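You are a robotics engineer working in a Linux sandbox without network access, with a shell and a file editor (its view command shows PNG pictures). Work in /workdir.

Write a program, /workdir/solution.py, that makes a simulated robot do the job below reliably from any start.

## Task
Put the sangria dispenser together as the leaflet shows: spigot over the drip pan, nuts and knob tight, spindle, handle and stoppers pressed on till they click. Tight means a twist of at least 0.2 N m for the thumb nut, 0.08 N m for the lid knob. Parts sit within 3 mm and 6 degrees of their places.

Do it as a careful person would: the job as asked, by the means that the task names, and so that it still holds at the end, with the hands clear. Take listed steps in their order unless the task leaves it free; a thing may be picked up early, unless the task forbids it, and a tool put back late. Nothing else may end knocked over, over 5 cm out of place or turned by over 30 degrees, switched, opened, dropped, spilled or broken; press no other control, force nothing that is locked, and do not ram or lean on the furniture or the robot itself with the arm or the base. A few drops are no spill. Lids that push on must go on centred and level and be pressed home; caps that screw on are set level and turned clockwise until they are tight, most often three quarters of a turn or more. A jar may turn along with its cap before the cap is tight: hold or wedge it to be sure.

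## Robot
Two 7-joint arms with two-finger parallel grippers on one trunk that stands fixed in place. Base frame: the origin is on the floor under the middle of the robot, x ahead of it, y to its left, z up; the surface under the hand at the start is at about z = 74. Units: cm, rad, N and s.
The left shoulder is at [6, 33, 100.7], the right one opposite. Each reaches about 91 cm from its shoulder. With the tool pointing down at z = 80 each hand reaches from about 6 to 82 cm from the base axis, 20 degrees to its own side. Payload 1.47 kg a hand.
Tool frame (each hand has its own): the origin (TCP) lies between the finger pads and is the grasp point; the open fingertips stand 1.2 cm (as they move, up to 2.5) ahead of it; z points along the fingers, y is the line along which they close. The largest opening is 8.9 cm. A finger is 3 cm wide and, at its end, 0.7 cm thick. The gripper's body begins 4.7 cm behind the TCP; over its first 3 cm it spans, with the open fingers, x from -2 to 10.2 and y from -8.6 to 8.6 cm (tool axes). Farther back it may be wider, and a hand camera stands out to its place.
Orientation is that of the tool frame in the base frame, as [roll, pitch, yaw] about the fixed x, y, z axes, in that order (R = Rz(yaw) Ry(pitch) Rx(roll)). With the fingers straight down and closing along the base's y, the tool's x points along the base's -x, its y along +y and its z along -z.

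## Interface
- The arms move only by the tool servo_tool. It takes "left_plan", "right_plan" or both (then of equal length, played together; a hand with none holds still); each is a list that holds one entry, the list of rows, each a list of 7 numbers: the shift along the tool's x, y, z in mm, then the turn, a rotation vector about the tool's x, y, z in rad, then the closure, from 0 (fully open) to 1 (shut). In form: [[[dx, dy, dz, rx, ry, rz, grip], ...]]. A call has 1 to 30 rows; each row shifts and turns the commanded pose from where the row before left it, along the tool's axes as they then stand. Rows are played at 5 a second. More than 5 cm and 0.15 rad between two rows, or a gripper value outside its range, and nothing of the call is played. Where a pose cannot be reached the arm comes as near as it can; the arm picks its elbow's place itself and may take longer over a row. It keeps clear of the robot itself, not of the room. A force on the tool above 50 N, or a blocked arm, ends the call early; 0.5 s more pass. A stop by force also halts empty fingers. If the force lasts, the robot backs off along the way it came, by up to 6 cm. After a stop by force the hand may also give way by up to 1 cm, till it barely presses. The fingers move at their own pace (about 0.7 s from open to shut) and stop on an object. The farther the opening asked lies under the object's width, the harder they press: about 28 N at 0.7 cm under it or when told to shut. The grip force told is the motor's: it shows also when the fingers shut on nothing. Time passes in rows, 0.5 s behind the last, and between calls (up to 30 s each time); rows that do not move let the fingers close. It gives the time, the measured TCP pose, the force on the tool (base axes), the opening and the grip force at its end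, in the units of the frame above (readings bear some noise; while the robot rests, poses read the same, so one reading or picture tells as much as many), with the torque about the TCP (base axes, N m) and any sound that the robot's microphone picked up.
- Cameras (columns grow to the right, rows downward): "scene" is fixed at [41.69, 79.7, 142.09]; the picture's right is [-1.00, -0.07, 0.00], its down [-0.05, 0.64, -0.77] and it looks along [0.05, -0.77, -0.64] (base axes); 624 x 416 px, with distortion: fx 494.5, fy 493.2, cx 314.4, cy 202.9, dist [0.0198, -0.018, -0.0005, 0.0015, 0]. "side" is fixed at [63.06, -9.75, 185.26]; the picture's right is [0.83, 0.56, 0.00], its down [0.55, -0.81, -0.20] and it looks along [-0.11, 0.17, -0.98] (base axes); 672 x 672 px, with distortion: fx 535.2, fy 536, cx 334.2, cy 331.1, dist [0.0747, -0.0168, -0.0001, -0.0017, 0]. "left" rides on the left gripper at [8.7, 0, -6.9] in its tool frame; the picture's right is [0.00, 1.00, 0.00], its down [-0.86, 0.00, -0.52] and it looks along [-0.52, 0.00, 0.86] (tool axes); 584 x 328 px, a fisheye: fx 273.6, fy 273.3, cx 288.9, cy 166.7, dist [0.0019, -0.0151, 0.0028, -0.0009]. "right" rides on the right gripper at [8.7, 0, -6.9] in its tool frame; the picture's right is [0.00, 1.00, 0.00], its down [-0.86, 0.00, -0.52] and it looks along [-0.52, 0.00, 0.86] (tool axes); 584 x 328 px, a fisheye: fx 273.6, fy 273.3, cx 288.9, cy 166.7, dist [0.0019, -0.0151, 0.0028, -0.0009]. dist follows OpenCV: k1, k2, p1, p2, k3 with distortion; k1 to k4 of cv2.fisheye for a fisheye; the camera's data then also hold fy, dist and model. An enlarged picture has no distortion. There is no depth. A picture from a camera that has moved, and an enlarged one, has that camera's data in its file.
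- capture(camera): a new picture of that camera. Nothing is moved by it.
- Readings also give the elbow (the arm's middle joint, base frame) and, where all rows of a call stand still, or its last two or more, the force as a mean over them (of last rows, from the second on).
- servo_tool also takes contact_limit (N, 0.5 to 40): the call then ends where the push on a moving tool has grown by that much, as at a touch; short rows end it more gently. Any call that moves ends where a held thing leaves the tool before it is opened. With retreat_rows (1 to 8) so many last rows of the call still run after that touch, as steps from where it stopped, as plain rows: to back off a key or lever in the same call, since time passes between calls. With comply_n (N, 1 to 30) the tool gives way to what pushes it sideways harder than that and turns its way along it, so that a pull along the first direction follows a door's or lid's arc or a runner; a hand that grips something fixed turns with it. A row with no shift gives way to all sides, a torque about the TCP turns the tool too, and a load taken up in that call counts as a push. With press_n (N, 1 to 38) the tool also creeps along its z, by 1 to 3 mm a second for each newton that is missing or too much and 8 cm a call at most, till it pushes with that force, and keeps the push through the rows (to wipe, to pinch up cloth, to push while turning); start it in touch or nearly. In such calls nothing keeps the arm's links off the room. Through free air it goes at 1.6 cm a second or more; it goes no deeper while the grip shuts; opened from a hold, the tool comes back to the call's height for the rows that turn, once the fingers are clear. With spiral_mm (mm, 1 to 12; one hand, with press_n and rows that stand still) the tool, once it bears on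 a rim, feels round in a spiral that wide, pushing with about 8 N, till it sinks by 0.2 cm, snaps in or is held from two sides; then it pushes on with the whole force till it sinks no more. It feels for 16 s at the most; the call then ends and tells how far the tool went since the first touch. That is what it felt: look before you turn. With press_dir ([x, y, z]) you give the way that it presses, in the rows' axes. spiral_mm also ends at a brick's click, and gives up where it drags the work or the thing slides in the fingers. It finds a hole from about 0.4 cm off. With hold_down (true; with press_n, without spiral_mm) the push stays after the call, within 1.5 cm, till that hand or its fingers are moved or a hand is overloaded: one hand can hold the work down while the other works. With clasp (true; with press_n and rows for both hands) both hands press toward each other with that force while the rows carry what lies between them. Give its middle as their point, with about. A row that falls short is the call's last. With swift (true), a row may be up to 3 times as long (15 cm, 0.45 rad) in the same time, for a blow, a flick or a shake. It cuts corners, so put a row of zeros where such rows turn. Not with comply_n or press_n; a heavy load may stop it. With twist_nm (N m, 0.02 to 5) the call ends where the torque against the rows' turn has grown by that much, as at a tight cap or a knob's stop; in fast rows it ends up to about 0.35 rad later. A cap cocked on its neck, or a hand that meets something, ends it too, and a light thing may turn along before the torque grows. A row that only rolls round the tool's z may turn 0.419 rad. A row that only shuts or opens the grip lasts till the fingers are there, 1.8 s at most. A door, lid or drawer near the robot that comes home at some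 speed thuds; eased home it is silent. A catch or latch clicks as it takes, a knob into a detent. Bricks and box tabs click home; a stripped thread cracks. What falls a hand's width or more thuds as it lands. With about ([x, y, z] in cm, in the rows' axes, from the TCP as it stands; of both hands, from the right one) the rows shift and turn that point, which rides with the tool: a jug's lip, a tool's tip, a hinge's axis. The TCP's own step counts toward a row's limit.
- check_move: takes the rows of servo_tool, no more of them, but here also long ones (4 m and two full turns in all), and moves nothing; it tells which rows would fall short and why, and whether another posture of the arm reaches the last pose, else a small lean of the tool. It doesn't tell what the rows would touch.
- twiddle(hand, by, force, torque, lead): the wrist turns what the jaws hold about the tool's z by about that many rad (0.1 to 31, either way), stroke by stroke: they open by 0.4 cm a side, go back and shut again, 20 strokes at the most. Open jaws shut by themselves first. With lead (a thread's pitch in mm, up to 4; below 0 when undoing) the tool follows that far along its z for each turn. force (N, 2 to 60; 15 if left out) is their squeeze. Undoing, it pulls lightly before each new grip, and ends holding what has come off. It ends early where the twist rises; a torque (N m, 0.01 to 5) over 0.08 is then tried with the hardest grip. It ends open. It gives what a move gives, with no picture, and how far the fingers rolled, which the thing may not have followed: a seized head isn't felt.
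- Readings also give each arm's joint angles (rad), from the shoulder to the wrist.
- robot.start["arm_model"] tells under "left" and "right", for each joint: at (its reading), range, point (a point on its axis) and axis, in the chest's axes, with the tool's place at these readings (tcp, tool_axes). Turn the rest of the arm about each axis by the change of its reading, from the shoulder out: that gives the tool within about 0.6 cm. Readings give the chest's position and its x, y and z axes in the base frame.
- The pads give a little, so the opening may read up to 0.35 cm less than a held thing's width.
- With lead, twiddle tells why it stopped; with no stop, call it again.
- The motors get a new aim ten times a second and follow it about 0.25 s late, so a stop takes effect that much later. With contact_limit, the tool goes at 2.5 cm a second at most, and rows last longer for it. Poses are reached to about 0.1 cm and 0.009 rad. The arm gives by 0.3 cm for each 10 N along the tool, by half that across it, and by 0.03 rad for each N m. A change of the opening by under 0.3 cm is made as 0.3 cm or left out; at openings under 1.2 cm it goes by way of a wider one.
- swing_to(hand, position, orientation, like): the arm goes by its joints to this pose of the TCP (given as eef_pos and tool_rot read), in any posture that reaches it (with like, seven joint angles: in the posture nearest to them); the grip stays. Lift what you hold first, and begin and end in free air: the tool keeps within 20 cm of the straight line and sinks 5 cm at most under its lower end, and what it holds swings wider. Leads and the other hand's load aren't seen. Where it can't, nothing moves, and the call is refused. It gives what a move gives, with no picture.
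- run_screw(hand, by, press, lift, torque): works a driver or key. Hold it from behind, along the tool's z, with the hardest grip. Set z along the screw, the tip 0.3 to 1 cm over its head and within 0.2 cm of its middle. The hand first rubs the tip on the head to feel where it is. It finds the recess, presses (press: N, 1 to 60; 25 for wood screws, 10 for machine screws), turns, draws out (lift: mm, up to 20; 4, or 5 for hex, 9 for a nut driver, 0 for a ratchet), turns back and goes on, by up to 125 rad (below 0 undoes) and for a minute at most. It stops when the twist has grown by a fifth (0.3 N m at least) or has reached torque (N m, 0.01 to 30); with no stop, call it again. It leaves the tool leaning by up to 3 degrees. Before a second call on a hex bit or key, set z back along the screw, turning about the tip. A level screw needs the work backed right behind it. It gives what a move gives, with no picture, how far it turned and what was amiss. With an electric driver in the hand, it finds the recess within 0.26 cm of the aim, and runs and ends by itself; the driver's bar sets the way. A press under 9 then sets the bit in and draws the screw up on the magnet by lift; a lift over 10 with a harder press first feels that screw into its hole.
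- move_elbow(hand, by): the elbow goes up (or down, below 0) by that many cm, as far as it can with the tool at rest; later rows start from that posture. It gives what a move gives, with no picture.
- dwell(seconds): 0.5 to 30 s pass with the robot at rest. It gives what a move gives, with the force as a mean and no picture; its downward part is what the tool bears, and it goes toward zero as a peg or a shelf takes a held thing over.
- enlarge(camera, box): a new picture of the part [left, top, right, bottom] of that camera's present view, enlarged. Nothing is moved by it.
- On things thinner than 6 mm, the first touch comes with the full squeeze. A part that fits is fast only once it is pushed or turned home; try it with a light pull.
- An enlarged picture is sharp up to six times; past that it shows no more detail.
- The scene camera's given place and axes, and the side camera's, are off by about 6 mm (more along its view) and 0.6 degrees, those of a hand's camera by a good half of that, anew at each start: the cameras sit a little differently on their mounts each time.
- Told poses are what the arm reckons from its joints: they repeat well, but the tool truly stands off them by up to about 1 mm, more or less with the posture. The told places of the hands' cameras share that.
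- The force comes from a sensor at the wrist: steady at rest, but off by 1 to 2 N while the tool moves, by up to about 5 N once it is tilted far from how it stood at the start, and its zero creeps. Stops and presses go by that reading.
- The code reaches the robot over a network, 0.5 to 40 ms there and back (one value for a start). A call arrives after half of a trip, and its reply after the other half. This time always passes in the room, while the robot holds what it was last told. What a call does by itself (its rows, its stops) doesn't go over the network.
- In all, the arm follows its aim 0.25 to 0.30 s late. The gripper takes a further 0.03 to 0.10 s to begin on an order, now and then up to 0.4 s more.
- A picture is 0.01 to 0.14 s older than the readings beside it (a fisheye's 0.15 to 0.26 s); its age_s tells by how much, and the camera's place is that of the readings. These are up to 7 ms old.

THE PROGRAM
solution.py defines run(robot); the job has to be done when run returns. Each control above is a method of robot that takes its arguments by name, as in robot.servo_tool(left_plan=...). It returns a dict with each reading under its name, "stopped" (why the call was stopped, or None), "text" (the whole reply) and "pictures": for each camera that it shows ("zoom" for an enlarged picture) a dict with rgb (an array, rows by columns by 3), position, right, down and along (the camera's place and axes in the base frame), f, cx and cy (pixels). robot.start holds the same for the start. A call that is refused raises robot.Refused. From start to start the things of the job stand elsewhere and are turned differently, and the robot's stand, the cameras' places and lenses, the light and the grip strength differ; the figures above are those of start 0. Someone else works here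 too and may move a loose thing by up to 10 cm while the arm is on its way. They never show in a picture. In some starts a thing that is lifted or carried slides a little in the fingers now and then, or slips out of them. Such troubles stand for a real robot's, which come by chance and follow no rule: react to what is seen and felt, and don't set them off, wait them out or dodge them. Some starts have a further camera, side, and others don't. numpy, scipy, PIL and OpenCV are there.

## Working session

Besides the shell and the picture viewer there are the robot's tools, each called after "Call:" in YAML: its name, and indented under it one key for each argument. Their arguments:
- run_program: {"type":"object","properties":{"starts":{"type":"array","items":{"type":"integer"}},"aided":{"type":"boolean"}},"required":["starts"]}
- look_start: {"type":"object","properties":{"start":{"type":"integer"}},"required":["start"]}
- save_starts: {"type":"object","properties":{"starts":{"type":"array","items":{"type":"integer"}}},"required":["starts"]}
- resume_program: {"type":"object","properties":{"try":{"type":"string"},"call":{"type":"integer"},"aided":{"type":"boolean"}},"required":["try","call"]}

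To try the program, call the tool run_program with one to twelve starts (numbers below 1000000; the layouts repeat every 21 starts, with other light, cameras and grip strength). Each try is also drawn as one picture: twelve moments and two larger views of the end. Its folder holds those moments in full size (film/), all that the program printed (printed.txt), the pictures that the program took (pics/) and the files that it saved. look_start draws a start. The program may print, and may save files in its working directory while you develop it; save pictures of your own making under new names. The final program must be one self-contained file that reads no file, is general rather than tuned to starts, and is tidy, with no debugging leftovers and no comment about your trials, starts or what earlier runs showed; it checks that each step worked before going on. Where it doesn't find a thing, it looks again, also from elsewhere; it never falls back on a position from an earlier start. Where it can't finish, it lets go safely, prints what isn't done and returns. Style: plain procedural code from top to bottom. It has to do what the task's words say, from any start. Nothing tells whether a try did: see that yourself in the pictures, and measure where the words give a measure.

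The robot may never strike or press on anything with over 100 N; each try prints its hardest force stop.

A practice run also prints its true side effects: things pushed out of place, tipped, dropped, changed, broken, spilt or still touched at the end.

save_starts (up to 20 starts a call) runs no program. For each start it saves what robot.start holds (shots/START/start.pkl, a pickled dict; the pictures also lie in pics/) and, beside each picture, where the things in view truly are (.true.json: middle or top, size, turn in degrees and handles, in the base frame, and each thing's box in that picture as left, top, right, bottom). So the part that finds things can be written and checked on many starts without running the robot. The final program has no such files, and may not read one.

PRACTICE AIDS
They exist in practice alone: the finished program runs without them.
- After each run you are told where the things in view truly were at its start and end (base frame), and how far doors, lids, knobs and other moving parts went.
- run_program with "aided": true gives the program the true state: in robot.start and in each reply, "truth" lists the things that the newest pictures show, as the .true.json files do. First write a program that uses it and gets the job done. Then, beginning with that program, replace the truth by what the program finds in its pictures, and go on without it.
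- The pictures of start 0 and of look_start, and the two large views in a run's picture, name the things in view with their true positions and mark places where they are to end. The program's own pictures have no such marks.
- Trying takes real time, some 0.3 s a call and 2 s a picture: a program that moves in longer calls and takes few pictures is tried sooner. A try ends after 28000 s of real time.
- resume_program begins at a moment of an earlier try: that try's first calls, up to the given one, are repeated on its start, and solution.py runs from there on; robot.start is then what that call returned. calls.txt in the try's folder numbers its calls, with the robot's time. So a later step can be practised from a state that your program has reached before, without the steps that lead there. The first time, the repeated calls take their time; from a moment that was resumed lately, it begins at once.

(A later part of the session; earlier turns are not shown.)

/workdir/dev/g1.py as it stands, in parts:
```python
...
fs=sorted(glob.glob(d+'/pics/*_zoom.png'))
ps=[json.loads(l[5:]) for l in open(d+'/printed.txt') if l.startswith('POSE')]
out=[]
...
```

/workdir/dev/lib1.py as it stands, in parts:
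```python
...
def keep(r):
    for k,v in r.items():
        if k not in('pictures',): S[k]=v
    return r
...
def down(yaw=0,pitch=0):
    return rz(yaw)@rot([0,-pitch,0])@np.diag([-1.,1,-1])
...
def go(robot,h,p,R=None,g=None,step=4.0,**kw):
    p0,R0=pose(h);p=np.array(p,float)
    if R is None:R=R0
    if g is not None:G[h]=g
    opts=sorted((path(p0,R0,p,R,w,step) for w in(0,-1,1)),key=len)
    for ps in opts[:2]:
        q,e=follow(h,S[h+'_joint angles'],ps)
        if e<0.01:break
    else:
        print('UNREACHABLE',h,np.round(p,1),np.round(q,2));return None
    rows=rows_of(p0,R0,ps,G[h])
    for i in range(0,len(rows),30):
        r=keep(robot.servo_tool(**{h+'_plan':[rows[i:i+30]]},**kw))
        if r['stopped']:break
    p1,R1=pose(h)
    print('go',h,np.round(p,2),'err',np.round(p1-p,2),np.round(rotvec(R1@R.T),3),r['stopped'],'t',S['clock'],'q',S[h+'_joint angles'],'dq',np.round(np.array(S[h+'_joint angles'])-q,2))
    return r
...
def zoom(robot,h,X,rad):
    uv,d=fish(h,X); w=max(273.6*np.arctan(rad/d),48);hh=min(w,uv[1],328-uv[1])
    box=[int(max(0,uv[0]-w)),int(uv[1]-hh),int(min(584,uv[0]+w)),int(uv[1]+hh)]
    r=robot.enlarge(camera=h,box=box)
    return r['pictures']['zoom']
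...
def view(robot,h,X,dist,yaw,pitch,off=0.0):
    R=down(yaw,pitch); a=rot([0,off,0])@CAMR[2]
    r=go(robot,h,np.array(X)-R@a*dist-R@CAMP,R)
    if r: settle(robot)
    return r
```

View /workdir/tmp/a.png

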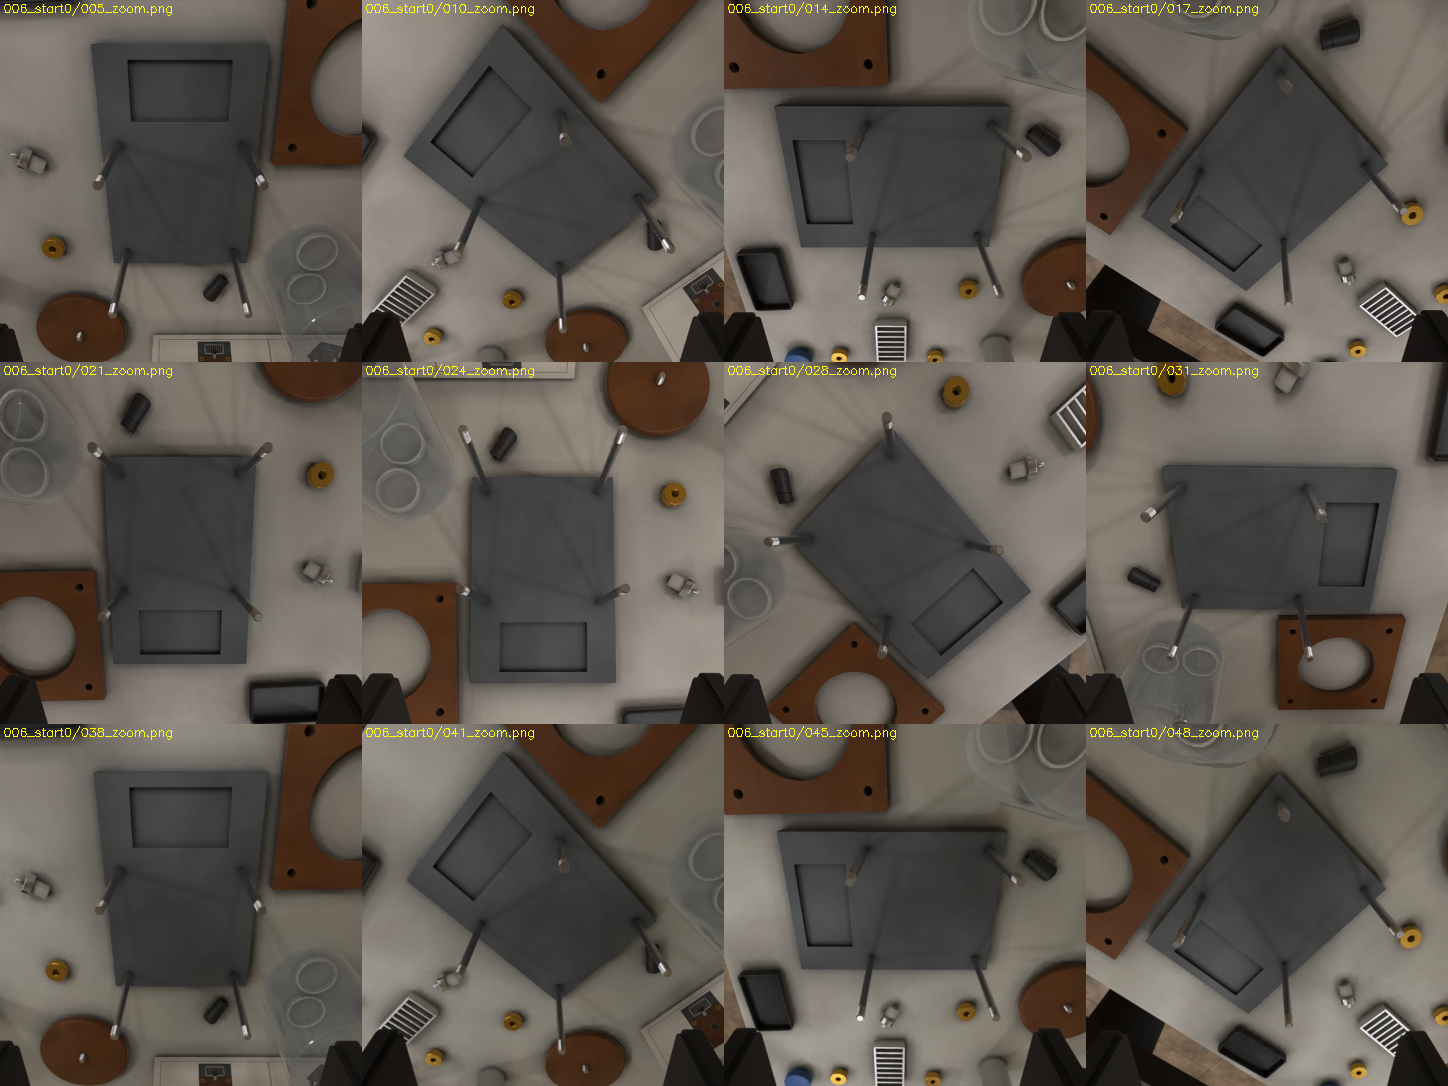

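```bash
cd /workdir; cat > dev/vis0.py <<'EOF'
import numpy as np, cv2, json, glob
from scipy.spatial.transform import Rotation as Rot
def rot(v): return cv2.Rodrigues(np.asarray(v,float))[0]
def rz(a): return rot([0,0,a])
def load(f,hand=None):
    j=json.load(open(f[:-3]+'json')); rgb=cv2.imread(f)[...,::-1].copy()
    A=np.array([j['right'],j['down'],j['along']]);u,_,vt=np.linalg.svd(A);A=u@vt
    return dict(rgb=rgb,img=cv2.GaussianBlur(rgb.astype('f4'),(0,0),0.7),A0=A,c0=np.array(j['position']),A=A,c=np.array(j['position']),f=j['f'],pp=np.array([j['cx'],j['cy']]),hand=hand,name=f)
def mount(v,d):
    v['A']=rot(d[3:6])@v['A0']; v['c']=v['c0']+v['A0'].T@d[:3]; return v
def project(v,X):
    Y=(X-v['c'])@v['A'].T
    return Y[...,:2]/Y[...,2:]*v['f']+v['pp']
def circle(r,z,c=(0,0),n=48):
    a=np.arange(n)*2*np.pi/n
    return np.c_[c[0]+r*np.cos(a),c[1]+r*np.sin(a),np.full(n,z)],np.c_[-np.sin(a),np.cos(a),np.zeros(n)]
def line(a,b,n=16):
    a,b=np.array(a,float),np.array(b,float);s=np.linspace(0.06,0.94,n)[:,None]
    return a+(b-a)*s,np.tile((b-a)/np.linalg.norm(b-a),(n,1))
def rect(x0,x1,y0,y1,z,n=16):
    c=[(x0,y0,z),(x1,y0,z),(x1,y1,z),(x0,y1,z)]
    return [line(c[i],c[(i+1)%4],n) for i in range(4)]
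def flanks(r0,z0,r1,z1,eye,c=(0,0),n=10):
    e=eye[:2]-c;d=np.hypot(*e);re=r0+(r1-r0)*(eye[2]-z0)/(z1-z0)
    b=np.arccos(np.clip(re/d,-1,1));a=np.arctan2(e[1],e[0])
    return [line((c[0]+r0*np.cos(t),c[1]+r0*np.sin(t),z0),(c[0]+r1*np.cos(t),c[1]+r1*np.sin(t),z1),n) for t in(a-b,a+b)]
def join(parts):
    return np.vstack([p[0] for p in parts]),np.vstack([p[1] for p in parts])
def seek(v,X,T,reach):
    uv=project(v,X);t=project(v,X+0.01*T)-uv;t/=np.linalg.norm(t,axis=1,keepdims=True);n=np.c_[-t[:,1],t[:,0]]
    s=np.arange(-reach-1,reach+1.01,0.5)
    pr=0
    for k in(-2,-1,0,1,2):
        g=(uv+k*t)[:,None]+s[None,:,None]*n[:,None]
        pr=pr+cv2.remap(v['img'],g[...,0].astype('f4'),g[...,1].astype('f4'),cv2.INTER_CUBIC,borderMode=cv2.BORDER_REPLICATE)/5
    gr=np.linalg.norm(pr[:,2:]-pr[:,:-2],axis=2);s=s[1:-1]
    k=np.argmax(gr[:,1:-1],1)+1;i=np.arange(len(k))
    a,b,c=gr[i,k-1],gr[i,k],gr[i,k+1]
    ok=(b>=a)&(b>=c)&(b>2.5)&(uv>3).all(1)&(uv<v['img'].shape[0]-4).all(1)
    off=s[k]+0.25*(a-c)/np.minimum(a-2*b+c,-1e-6)
    return uv+np.clip(off,-reach,reach)[:,None]*n,n,ok*np.minimum(b/8,1)
def fit(views,model,x0,reaches=(8,5,3,2,2),prior=None,verbose=False):
    """model(x,view)->(X,T) or (X,T,w); may remount the view"""
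    x=np.array(x0,float)
    for reach in reaches:
        obs=[]
        for v in views:
            m=model(x,v);p,n,w=seek(v,m[0],m[1],reach)
            obs.append((p,n,w*(m[2] if len(m)>2 else 1)))
        W=np.concatenate([o[2] for o in obs])
        res=lambda x:np.concatenate([((project(v,X)-o[0])*o[1]).sum(1) for v,o in zip(views,obs) for X in [model(x,v)[0]]])
        r=res(x);J=np.stack([(res(x+1e-4*e)-r)/1e-4 for e in np.eye(len(x))],1);dx=np.zeros(len(x))
        for it in range(8):
            e=r+J@dx;w=W/(1+(e/max(0.4,reach/5))**2)**2 if it else W
            P=np.diag(np.full(len(x),1e-3) if prior is None else 1/np.array(prior)**2*0.3)
            H=J.T@(J*w[:,None])+P
            dx=-np.linalg.solve(H,J.T@(w*r)+P@(x-x0))
        x+=dx
    e=res(x)
    if verbose: print('med',np.median(np.abs(e[W>0.5])),'inl',np.mean(np.abs(e[W>0.5])<1),'sd',np.round(np.sqrt(np.diag(np.linalg.inv(H)))*0.4,4))
    return x
def draw(v,X,w=None,scale=1,box=None,gamma=0.7):
    im=(255*(v['rgb'][...,::-1]/255.)**gamma).astype(np.uint8);uv=project(v,X)
    if w is not None:uv=uv[w>0]
    if box is not None:
        im=im[box[1]:box[3],box[0]:box[2]];uv=uv-box[:2]
    im=cv2.resize(im,None,fx=scale,fy=scale,interpolation=cv2.INTER_CUBIC)
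    for u in (uv+0.5)*scale-0.5:
        if np.abs(u).max()<5000: cv2.circle(im,tuple(np.round(u).astype(int).tolist()),1,(0,255,0),-1)
    return im
EOF
cat > dev/c1.py <<'EOF'
from vis0 import *
np.set_printoptions(precision=3,suppress=True,linewidth=200)
fs=sorted(glob.glob('runs/006_start0/pics/*zoom.png'))
V=[load(f,0 if i<8 else 1) for i,f in enumerate(fs)]
# base frame: origin plate centre, +x toward recess
def base(d,eye):
    h,rx0,rx1,ry,ax,bx,ay,top,rr,L,Wd=d
    parts=rect(-L,L,-Wd,Wd,h,30)+rect(rx0,rx1,-ry,ry,h,20)
    w=[np.full(30,float(not s)) for s in(eye[1]<-Wd,eye[0]>L,eye[1]>Wd,eye[0]<-L)]+[np.ones(80)]
    for cx in(ax,bx):
        for cy in(ay,-ay):
            parts+=flanks(rr,top-0.9,rr,top-0.1,eye,(cx,cy),4)+[circle(rr,top,(cx,cy),12)];w+=[np.ones(20)]
    return (*join(parts),np.concatenate(w))
def model(x,v):
    mount(v,x[4+6*v['hand']:10+6*v['hand']])
    R=rz(x[2]);t=np.array([x[0],x[1],x[3]])
    X,T,w=base(x[16:] if len(x)>16 else D,R.T@(v['c']-t))
    return X@R.T+t,T@R.T,w
D=np.array([1.5,5,10.9,5.1,2.9,-10.4,6.6,14.3,0.4,12.25,8.5])
if __name__=='__main__':
    x=np.r_[52.8,0.8,np.pi,74,np.zeros(12),D]
    pr=np.r_[1,1,1,1e-3,[.4,.4,.4,.01,.01,.01]*2,np.ones(11)]
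    x=fit(V,model,x,(14,12,10,8,6,5,4,3,2,2,2),pr,True)
    print(x[:4],x[4:10],x[10:16],x[16:],sep='\n')
    np.save('tmp/cal0.npy',x)
    for v in V:
        def m2(y,v):
            z=x.copy();z[:4]=y;return model(z,v)
        print(v['hand'],fit([v],m2,x[:4],(3,2,2))-x[:4])
    ims=[draw(v,model(x,v)[0],model(x,v)[2],1.3) for v in (V[1],V[10])]
    cv2.imwrite('tmp/a.png',np.hstack(ims))
EOF
python3 dev/c1.py
```

```text
med 0.2513349850773298 inl 0.8905257810515621 sd [0.004 0.001 0.001 0.001 0.009 0.016 0.08  0.    0.    0.001 0.011 0.017 0.082 0.    0.    0.001 0.011 0.012 0.025 0.011 0.007 0.024 0.015 0.02  0.002 0.028 0.019]
[52.666  0.827  3.139 74.   ]
[-0.012  0.257  0.338 -0.005 -0.003 -0.004]
[ 0.284  0.382 -0.479 -0.004  0.005 -0.004]
[  1.731   5.2    11.047   5.145   2.876 -10.441   6.657  14.171   0.398  12.346   8.533]
0 [-0.011 -0.016 -0.    -0.083]
0 [-0.009 -0.005 -0.    -0.045]
0 [-0.008 -0.006  0.    -0.004]
0 [-0.032 -0.04   0.    -0.036]
0 [ 0.003 -0.008 -0.    -0.034]
0 [-0.001  0.009 -0.    -0.021]
0 [-0.036 -0.007 -0.    -0.056]
0 [-0.037 -0.027  0.002 -0.006]
1 [0.046 0.013 0.    0.019]
1 [0.014 0.019 0.001 0.035]
1 [ 0.03   0.026 -0.001  0.084]
1 [ 0.022 -0.018 -0.     0.036]
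1 [0.012 0.011 0.    0.026]
1 [0.005 0.02  0.001 0.064]
1 [0.027 0.011 0.001 0.014]
1 [ 0.034 -0.017  0.002  0.071]
```

View /workdir/tmp/a.png

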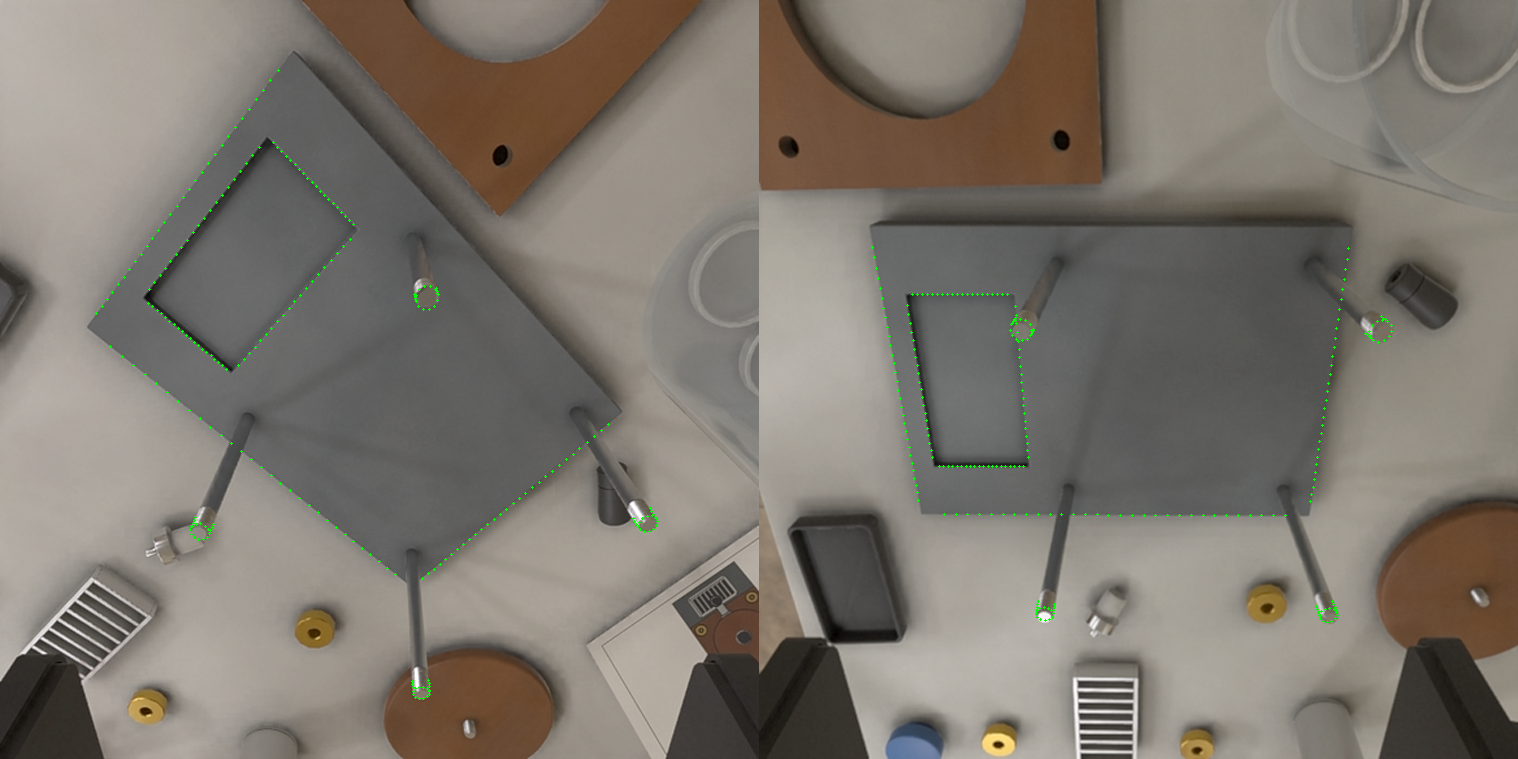

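```bash
cd /workdir; cat > dev/c2.py <<'EOF'
from c1 import *
x=np.load('tmp/cal0.npy');x[16+7]=14.3;x[16+9]=12.25;x[16+10]=8.5;x[16]=1.6
pr=np.r_[1,1,1,1e-3,[.4,.4,.4,.01,.01,.01]*2,np.ones(11)];pr[16+9]=pr[16+10]=1e-3
x=fit(V,model,x,(6,5,4,3,2,2,2),pr,True)
print(x[:4],x[4:10],x[10:16],x[16:],sep='\n');np.save('tmp/cal0.npy',x)
for v in V:
    def m2(y,v):
        z=x.copy();z[:4]=y;return model(z,v)
    print(v['hand'],fit([v],m2,x[:4],(3,2,2))-x[:4],end=' ')
EOF
python3 dev/c2.py
cat > dev/e1.py <<'EOF'
def run(robot):
    keep(robot.start)
    go(robot,'left',[35,35,110],down())
    def sh(h,name,X,rad,views):
        for yaw,pitch,d in views:
            if view(robot,h,np.array(X,float),d,yaw,pitch,0.1):
                zoom(robot,h,np.array(X,float),rad);print('SHOT',name,h)
    sh('right','pan',[34.5,-13.6,75],6,[(0,0.3,30),(-1.6,-0.2,30)])
    sh('right','spindle',[52.5,-17,75],3,[(-1.6,-0.4,30),(-0.3,0.45,30)])
    sh('right','grate',[51.8,-26.2,75],6,[(-0.3,0.45,32),(-1.6,-0.3,32)])
    sh('right','nut',[43.2,-29.1,75],3,[(-1.6,-0.3,28),(-0.3,0.6,30)])
    sh('right','blue',[36.6,-31,75],3,[(-0.3,0.6,30),(-1.6,-0.3,28)])
    sh('right','tube',[68.8,-27.2,81],7,[(-1.6,-0.2,34),(-0.3,0.6,38)])
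    sh('right','basket',[57.7,-39,81],7,[(-0.3,0.6,36),(-1.6,-0.3,34)])
    sh('right','lid',[77,-13.5,75],7,[(-0.3,0.5,40),(-1.6,0.,36)])
    go(robot,'right',[35,-40,110],down(-1))
    sh('left','handle',[70.5,3.3,75],3,[(-0.3,0.1,36),(-1.2,0.,34)])
    sh('left','jar',[66.5,20,82],11,[(-1.2,0.,34),(-0.3,0.55,36),(-0.8,0.5,36)])
    sh('left','spigot',[67,28,78],4,[(-0.3,0.55,36),(-0.3,0.1,30),(-1.2,0.,30)])
    sh('left','knob',[65,38,75],3,[(-1.2,0.,30),(-0.1,0.55,36)])
    sh('left','leg',[40.7,34.6,79],5,[(-0.1,0.5,30),(-1.2,-0.3,30)])
    sh('left','shelf',[43.6,19.5,75],11,[(-1.2,-0.3,32),(0,0.3,32)])
EOF
cat dev/lib1.py dev/e1.py | sed "s/    print('go',h/    0 and print('go',h/" > solution.py
```

```text
med 0.2432709282535872 inl 0.8740797156638741 sd [0.002 0.001 0.001 0.001 0.009 0.009 0.007 0.    0.    0.001 0.011 0.011 0.008 0.    0.    0.001 0.006 0.003 0.003 0.002 0.003 0.005 0.002 0.007 0.001 0.001 0.001]
[52.65   0.829  3.141 74.   ]
[-0.029  0.202  0.548 -0.004 -0.004 -0.002]
[ 0.242  0.352 -0.288 -0.004  0.003 -0.003]
[  1.758   5.149  10.962   5.118   2.835 -10.407   6.62   14.113   0.396  12.251   8.499]
0 [-0.011 -0.01   0.    -0.041] 0 [-0.003  0.001 -0.    -0.025] 0 [-0.013 -0.016  0.001 -0.024] 0 [ 0.002 -0.018  0.     0.018] 0 [ 0.002 -0.006 -0.    -0.037] 0 [ 0.003  0.01  -0.    -0.008] 0 [-0.033  0.    -0.    -0.048] 0 [-0.038 -0.024  0.001 -0.037] 1 [0.036 0.019 0.001 0.077] 1 [ 0.016  0.041 -0.     0.103] 1 [ 0.026  0.026 -0.001  0.078] 1 [0.065 0.017 0.    0.113] 1 [ 0.027  0.015 -0.     0.07 ] 1 [-0.002  0.014  0.     0.046] 1 [0.032 0.007 0.001 0.047] 1 [ 0.057 -0.055  0.     0.152] 
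```

Call:
run_program:
  starts: [0]

```text
start 0: the program ran to its end; ended at 113 s after 81 calls; force stops 0; side effects: none; picture: runs/007_start0/film.png
truly, at the start (base frame, cm): dispenser base middle [52.8, 0.8, 81.1], turned -90.0 degrees; wooden leg middle [40.8, 40.4, 78.7], turned 0.0 degrees; wooden leg middle [58.4, 35.0, 78.7], turned -16.0 degrees; wooden leg middle [52.0, 38.6, 78.7], turned 151.0 degrees; wooden leg middle [40.7, 34.6, 78.7], turned 6.0 degrees; wooden shelf middle [43.6, 19.5, 74.7], turned -89.0 degrees; drip pan middle [34.5, -13.6, 74.8], turned -87.0 degrees; drip grate middle [51.8, -26.2, 74.8], turned 89.0 degrees; dispenser jar middle [66.3, 20.6, 82.0], turned 176.0 degrees; ice tube middle [68.8, -27.2, 80.1], turned 48.0 degrees; fruit basket middle [57.7, -39.0, 80.1], turned 8.0 degrees; wooden lid middle [77.0, -13.5, 75.5], turned -74.0 degrees; thumb nut middle [63.2, -15.3, 74.7], turned 114.0 degrees; thumb nut middle [33.2, -37.4, 74.7], turned -61.0 degrees; thumb nut middle [43.2, -29.1, 74.7], turned 165.0 degrees; thumb nut middle [59.0, -29.6, 74.7], turned 29.0 degrees
truly, at the end (base frame, cm): dispenser base middle [52.8, 0.8, 81.1], turned -90.0 degrees; wooden leg middle [40.8, 40.4, 78.7], turned 0.0 degrees; wooden leg middle [58.4, 35.0, 78.7], turned -16.0 degrees; wooden leg middle [52.0, 38.6, 78.7], turned 151.0 degrees; wooden leg middle [40.7, 34.6, 78.7], turned 6.0 degrees; wooden shelf middle [43.6, 19.5, 74.7], turned -89.0 degrees; drip pan middle [34.5, -13.6, 74.8], turned -87.0 degrees; drip grate middle [51.8, -26.2, 74.8], turned 89.0 degrees; dispenser jar middle [66.3, 20.6, 82.0], turned 176.0 degrees; ice tube middle [68.8, -27.2, 80.1], turned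 48.0 degrees; fruit basket middle [57.7, -39.0, 80.1], turned 8.0 degrees; wooden lid middle [77.0, -13.5, 75.5], turned -74.0 degrees; thumb nut middle [63.2, -15.3, 74.7], turned 114.0 degrees; thumb nut middle [33.2, -37.4, 74.7], turned -61.0 degrees; thumb nut middle [43.2, -29.1, 74.7], turned 165.0 degrees; thumb nut middle [59.0, -29.6, 74.7], turned 29.0 degrees
SHOT pan right
SHOT pan right
SHOT spindle right
SHOT spindle right
SHOT grate right
SHOT grate right
SHOT nut right
UNREACHABLE right [ 29.  -24.7  89.3] [-0.06 -1.77  1.18  3.15  1.06  1.21  3.05]
UNREACHABLE right [ 22.4 -26.6  89.3] [-0.15 -1.69  0.74  3.16  0.78  1.24  1.88]
SHOT blue right
SHOT tube right
SHOT tube right
SHOT basket right
SHOT basket right
SHOT lid right
UNREACHABLE right [ 77.2  -6.8 100.6] [ 0.65  0.26 -0.13  1.8  -0.36  0.83 -3.05]
UNREACHABLE left [61.7  6.  99.8] [ 0.62  0.4  -0.21  1.46  0.07  1.2   3.05]
SHOT handle left
SHOT jar left
SHOT jar left
SHOT jar left
SHOT spigot left
SHOT spigot left
SHOT spigot left
SHOT knob left
SHOT knob left
UNREACHABLE left [27.4 35.9 94.7] [-0.5  -0.59  0.34  2.82  0.79  0.46  3.05]
SHOT leg left
SHOT shelf left
SHOT shelf left
```

```bash
cd /workdir; cat > dev/v1.py <<'EOF'
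from vis0 import *
d='runs/007_start0'
fs=sorted(glob.glob(d+'/pics/*zoom.png'));ns=[l.split()[1:] for l in open(d+'/printed.txt') if l.startswith('SHOT')]
cal=np.load('tmp/cal0.npy')
V={}
for f,(n,h) in zip(fs,ns):
    v=load(f,int(h=='right'));mount(v,cal[4+6*v['hand']:10+6*v['hand']]);V.setdefault(n,[]).append(v)
if __name__=='__main__':
    ims=[]
    for n in V:
        for i,v in enumerate(V[n]):
            im=cv2.resize(draw(v,np.zeros((0,3))),(310,310),interpolation=cv2.INTER_AREA);cv2.putText(im,f'{n}{i}',(3,14),0,0.5,(0,255,255));ims.append(im)
    while len(ims)%5:ims.append(ims[0]*0)
    cv2.imwrite('tmp/a.png',np.vstack([np.hstack(ims[i:i+5]) for i in range(0,len(ims),5)]))
EOF
python3 dev/v1.py
```

```text
(no output)
```

View /workdir/tmp/a.png

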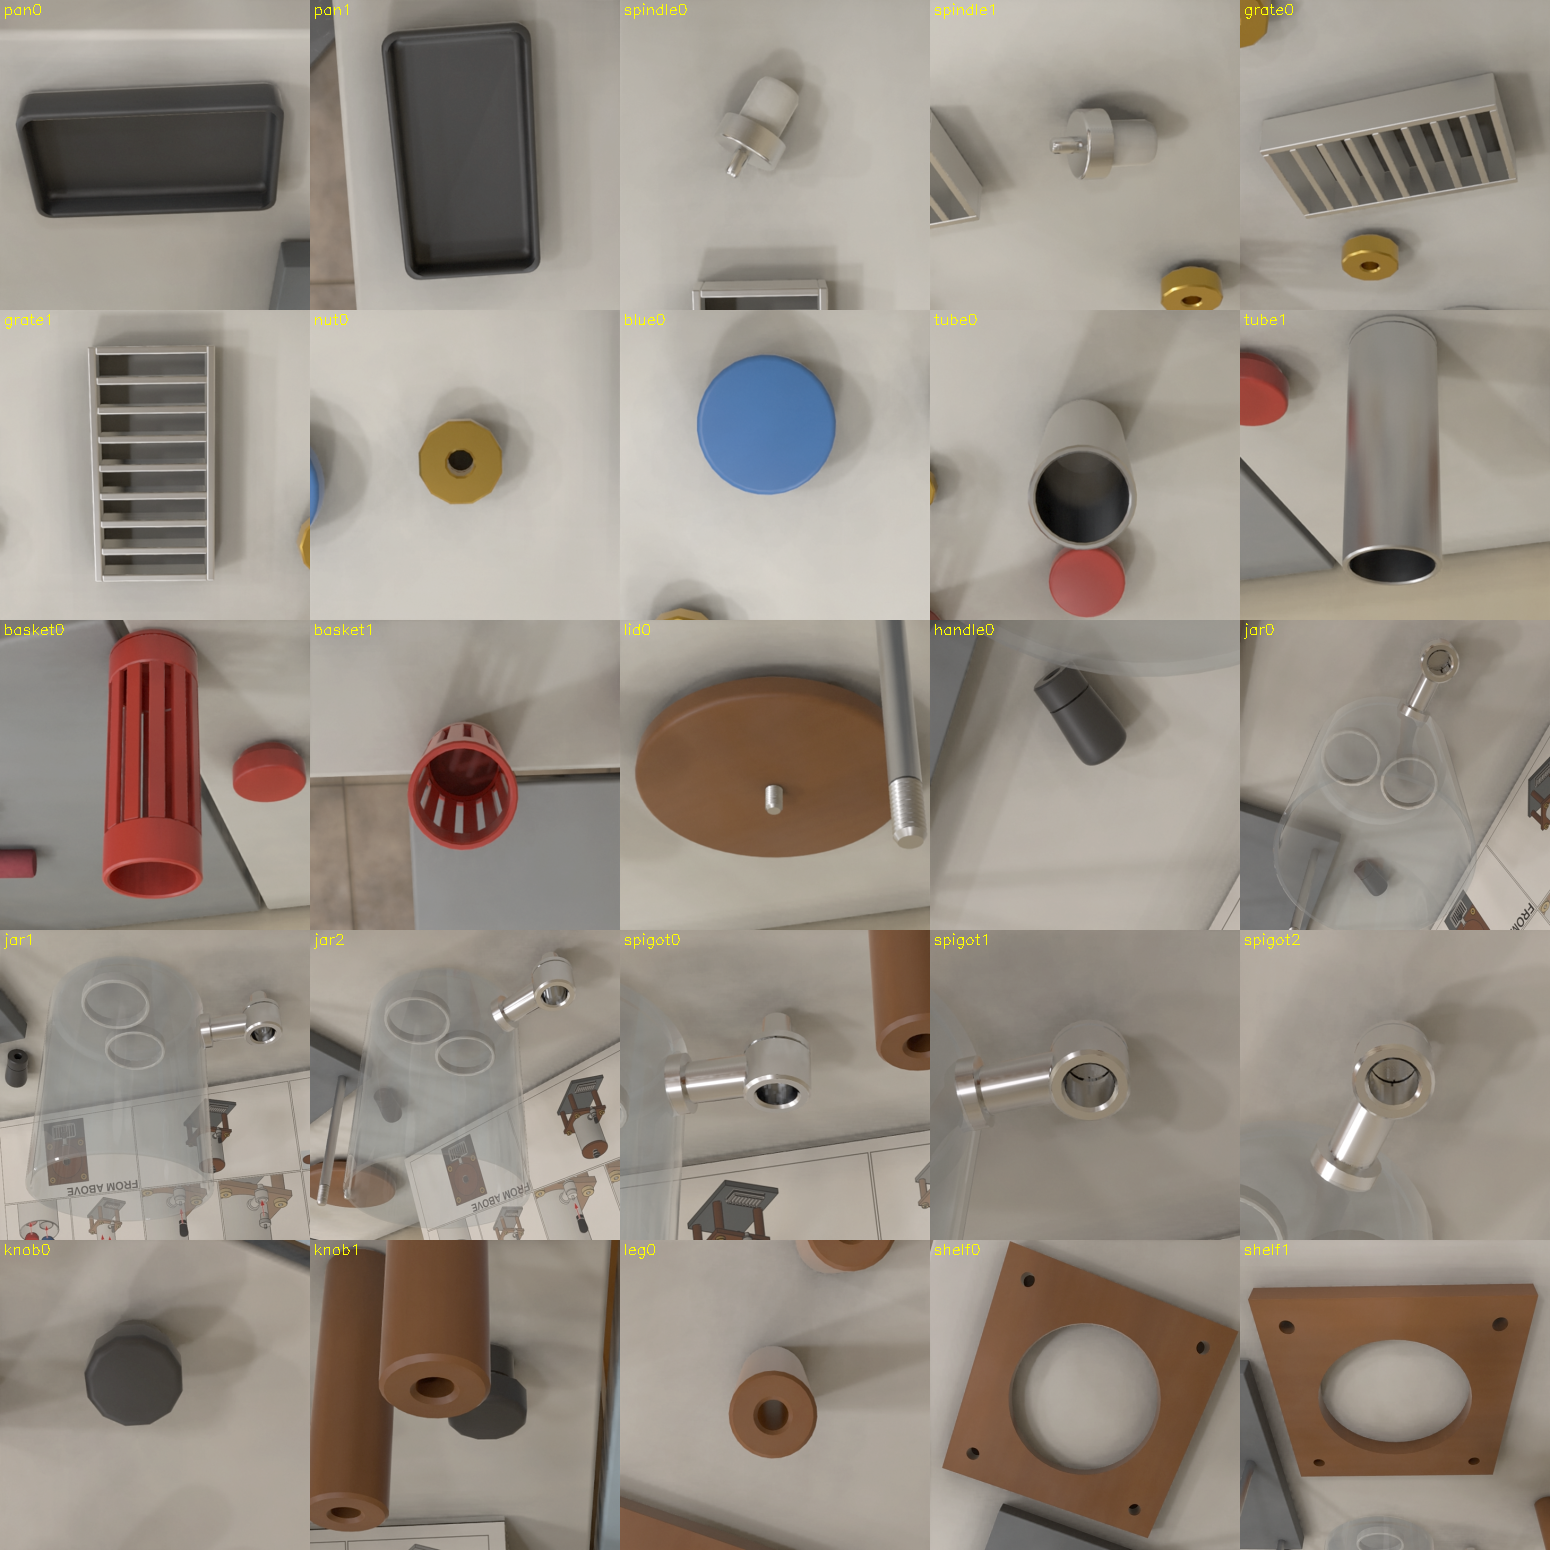

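```bash
cd /workdir; cat >> dev/vis0.py <<'EOF'
def plane(v,o,a,b,half,n=400):
    u=np.linspace(-half,half,n);U,Wv=np.meshgrid(u,u)
    g=project(v,np.asarray(o,float)+U[...,None]*a+Wv[...,None]*b).astype('f4')
    return cv2.remap(v['rgb'],g[...,0],g[...,1],cv2.INTER_CUBIC)
def grid(im,half,st=1,lab='',gamma=0.7):
    im=(255*(im[...,::-1]/255.)**gamma).astype(np.uint8).copy();n=im.shape[0];s=(n-1)/2/half
    ks=np.arange(-int(half/st),int(half/st)+1)*st
    for k in ks:
        x=int(round((n-1)/2+k*s))
        cv2.putText(im,'%g'%k,(x-8,10),0,0.33,(0,255,255));cv2.putText(im,'%g'%k,(1,x+3),0,0.33,(0,255,255))
        for m in ks: cv2.circle(im,(x,int(round((n-1)/2+m*s))),1 if k*m else 2,(0,255,0),-1)
    cv2.putText(im,lab,(25,n-6),0,0.5,(0,255,255));return im
def sidev(v,o,half,n=400):
    d=np.asarray(o,float)-v['c'];a=np.cross(d,[0,0,1.]);a/=np.linalg.norm(a)
    return plane(v,o,a,np.array([0,0,-1.]),half,n)
def topv(v,o,half,n=400,yaw=0):
    return plane(v,o,rz(yaw)[:,0],-rz(yaw)[:,1],half,n)
def hit(v,uv,z):
    d=np.r_[(np.array(uv)-v['pp'])/v['f'],1]@v['A'];return v['c']+d*(z-v['c'][2])/d[2]
def tri(vs,uvs):
    M=np.zeros((3,3));b=np.zeros(3)
    for v,uv in zip(vs,uvs):
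        d=np.r_[(np.array(uv)-v['pp'])/v['f'],1]@v['A'];d/=np.linalg.norm(d);P=np.eye(3)-np.outer(d,d);M+=P;b+=P@v['c']
    return np.linalg.solve(M,b)
def sheet(ims,cols,out='tmp/a.png'):
    ims=list(ims)
    while len(ims)%cols:ims.append(ims[0]*0)
    cv2.imwrite(out,np.vstack([np.hstack(ims[i:i+cols]) for i in range(0,len(ims),cols)]))
EOF
cat > dev/m1.py <<'EOF'
from v1 import *
np.set_printoptions(precision=3,suppress=True,linewidth=200)
k=584/310
def px(x,y): return (np.array([x%310,y%310])*k)
def circ(vs,o,r,freez=False,reach=(10,6,4,3,2)):
    return fit(vs,lambda x,v:circle(x[3],x[2],x[:2],72),np.r_[o,r],reach,[1,1,1 if freez else 1e-4,1])
leg=hit(V['leg'][0],px(772,1415),83.5);leg=circ(V['leg'],leg,1.27);print('leg',leg)
nut=hit(V['nut'][0],px(460,462),75.3);nut=circ(V['nut'],nut,1.32);print('nut',nut)
sp=tri(V['spigot'],[px(776,1090),px(1089,1083),px(1393,1082)]);print(sp);sp=circ(V['spigot'],sp,0.9,True,(6,4,3,2));print('spigot',sp)
tb=circ(V['tube'],tri(V['tube'],[px(1082,497),px(1392,565)]),1.9,True);print('tube',tb)
bk=circ(V['basket'],tri(V['basket'],[px(152,877),px(463,795)]),1.9,True);print('basket',bk)
r1=circ(V['jar'],tri(V['jar'],[px(1351,758),px(115,1004),px(416,1020)]),2.45,True,(5,4,3));print('ring',r1)
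r2=circ(V['jar'],tri(V['jar'],[px(1408,783),px(135,1050),px(465,1055)]),2.45,True,(5,4,3));print('ring',r2)
J=(r1[:3]+r2[:3])/2;yaw=np.arctan2(*(sp[:2]-J[:2])[::-1]);print(J,yaw,np.hypot(*(sp[:2]-J[:2])),np.hypot(*(r1-r2)[:2]))
def shelf(x,v):
    X,T=join(rect(-x[3],x[3],-x[3],x[3],1.4)+[circle(x[4],1.4)]+[circle(x[6],1.4,(a*x[5],b*x[5]),16) for a in(1,-1) for b in(1,-1)])
    return X@rz(x[2]).T+[x[0],x[1],74],T@rz(x[2]).T
print('shelf',fit(V['shelf'],shelf,[43.5,19.5,0.02,8.5,5.3,6.62,0.5],(6,4,3,2,2)))
ex=rz(yaw)[:,0];dn=np.array([0,0,-1.])
ims=[grid(topv(V['leg'][0],leg[:3],1.6),1.6,0.5,'leg'),grid(topv(V['nut'][0],nut[:3],1.6),1.6,0.5,'nut'),grid(topv(V['spigot'][2],sp[:3],1.6),1.6,0.5,'spigot'),
grid(topv(V['jar'][0],J,7,400,yaw),7,1,'rings'),
grid(plane(V['spigot'][0],sp[:3]-ex*1.5+dn*2,ex,dn,4.5),4.5,1,'spigot side o=-1.5,-2'),grid(plane(V['jar'][1],[J[0],J[1],82],ex,dn,10),10,2,'jar o z82'),
grid(sidev(V['lid'][0],[76.9,-13.5,76],7),7,1,'lid z76'),grid(sidev(V['tube'][1],[tb[0],tb[1],80],8),8,1,'tube z80'),
grid(topv(V['spindle'][0],hit(V['spindle'][0],px(760,128),75.1),2.5),2.5,.5,'spindle'),grid(topv(V['handle'][0],hit(V['handle'][0],px(1081,716),75),2.5),2.5,.5,'handle'),
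grid(topv(V['knob'][0],hit(V['knob'][0],px(133,1380),76.5),2.5),2.5,.5,'knob'),grid(topv(V['blue'][0],hit(V['blue'][0],px(766,424),76),2.5),2.5,.5,'blue')]
sheet(ims,4)
EOF
python3 dev/m1.py
```

```text
leg [40.611 34.639 83.5    1.293]
nut [ 43.186 -29.079  75.3     1.382]
[66.808 28.254 78.244]
spigot [66.789 28.301 78.405  0.873]
tube [ 68.72  -27.184  86.21    1.911]
basket [ 57.661 -39.041  86.314   1.932]
ring [63.185 18.002 76.109  2.307]
ring [68.668 17.614 76.03   2.428]
[65.926 17.808 76.069] 1.4888055218056733 10.52841834202499 5.497136247460445
shelf [43.538 19.509  0.02   8.513  5.605  6.615  0.476]
```

View /workdir/tmp/a.png

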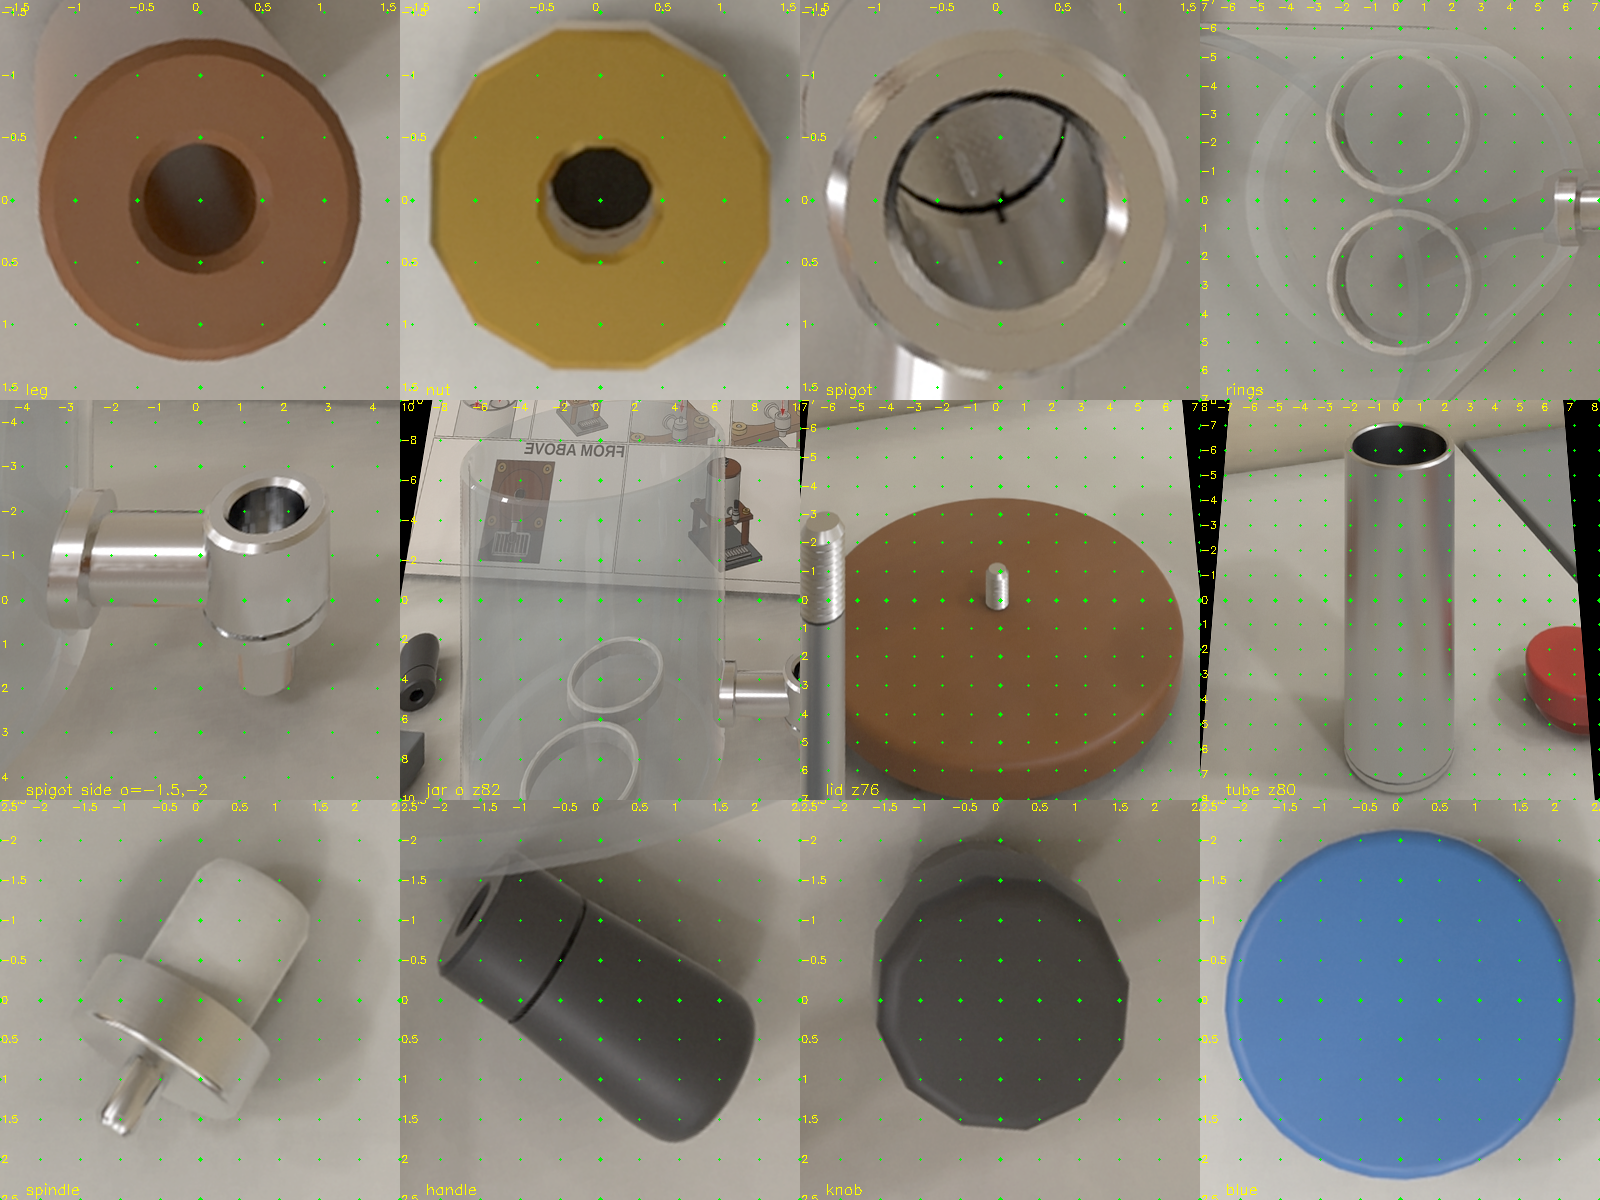

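```bash
cd /workdir
cat > dev/o1.py <<'EOF'
import pickle,cv2,numpy as np,json
ims=[]
for s in (0,1,2,4,5,10,13,15,16):
    st=pickle.load(open(f'shots/{s}/start.pkl','rb'));c=st['pictures']['side']
    xs=np.arange(110,5,-0.25);ys=np.arange(65,-65,-0.25);X,Y=np.meshgrid(xs,ys,indexing='ij')
    P=np.stack([X,Y,np.full_like(X,74)],-1)-c['position'];Q=P@np.array([c['right'],c['down'],c['along']]).T
    x,y=Q[...,0]/Q[...,2],Q[...,1]/Q[...,2];r2=x*x+y*y;k=c['dist'];d=1+k[0]*r2+k[1]*r2*r2
    im=cv2.remap(c['rgb'][...,::-1],(c['cx']+c['f']*x*d).astype('f4'),(c['cy']+c['fy']*y*d).astype('f4'),cv2.INTER_CUBIC)
    im=(255*(im/255.)**0.7).astype(np.uint8)
    for a in range(10,110,10):
        cv2.putText(im,str(a),(0,(110-a)*4+3),0,0.35,(0,255,255))
        for b in range(-60,61,10): cv2.circle(im,((65-b)*4,(110-a)*4),1,(0,255,0),-1)
    for b in range(-60,61,20):cv2.putText(im,str(b),((65-b)*4-8,415),0,0.35,(0,255,255))
    cv2.putText(im,f'start {s}',(30,15),0,0.5,(0,255,255));ims.append(im)
cv2.imwrite('tmp/a.png',np.vstack([np.hstack(ims[i:i+3]) for i in (0,3,6)]))
EOF
python3 dev/o1.py
```

```text
(no output)
```

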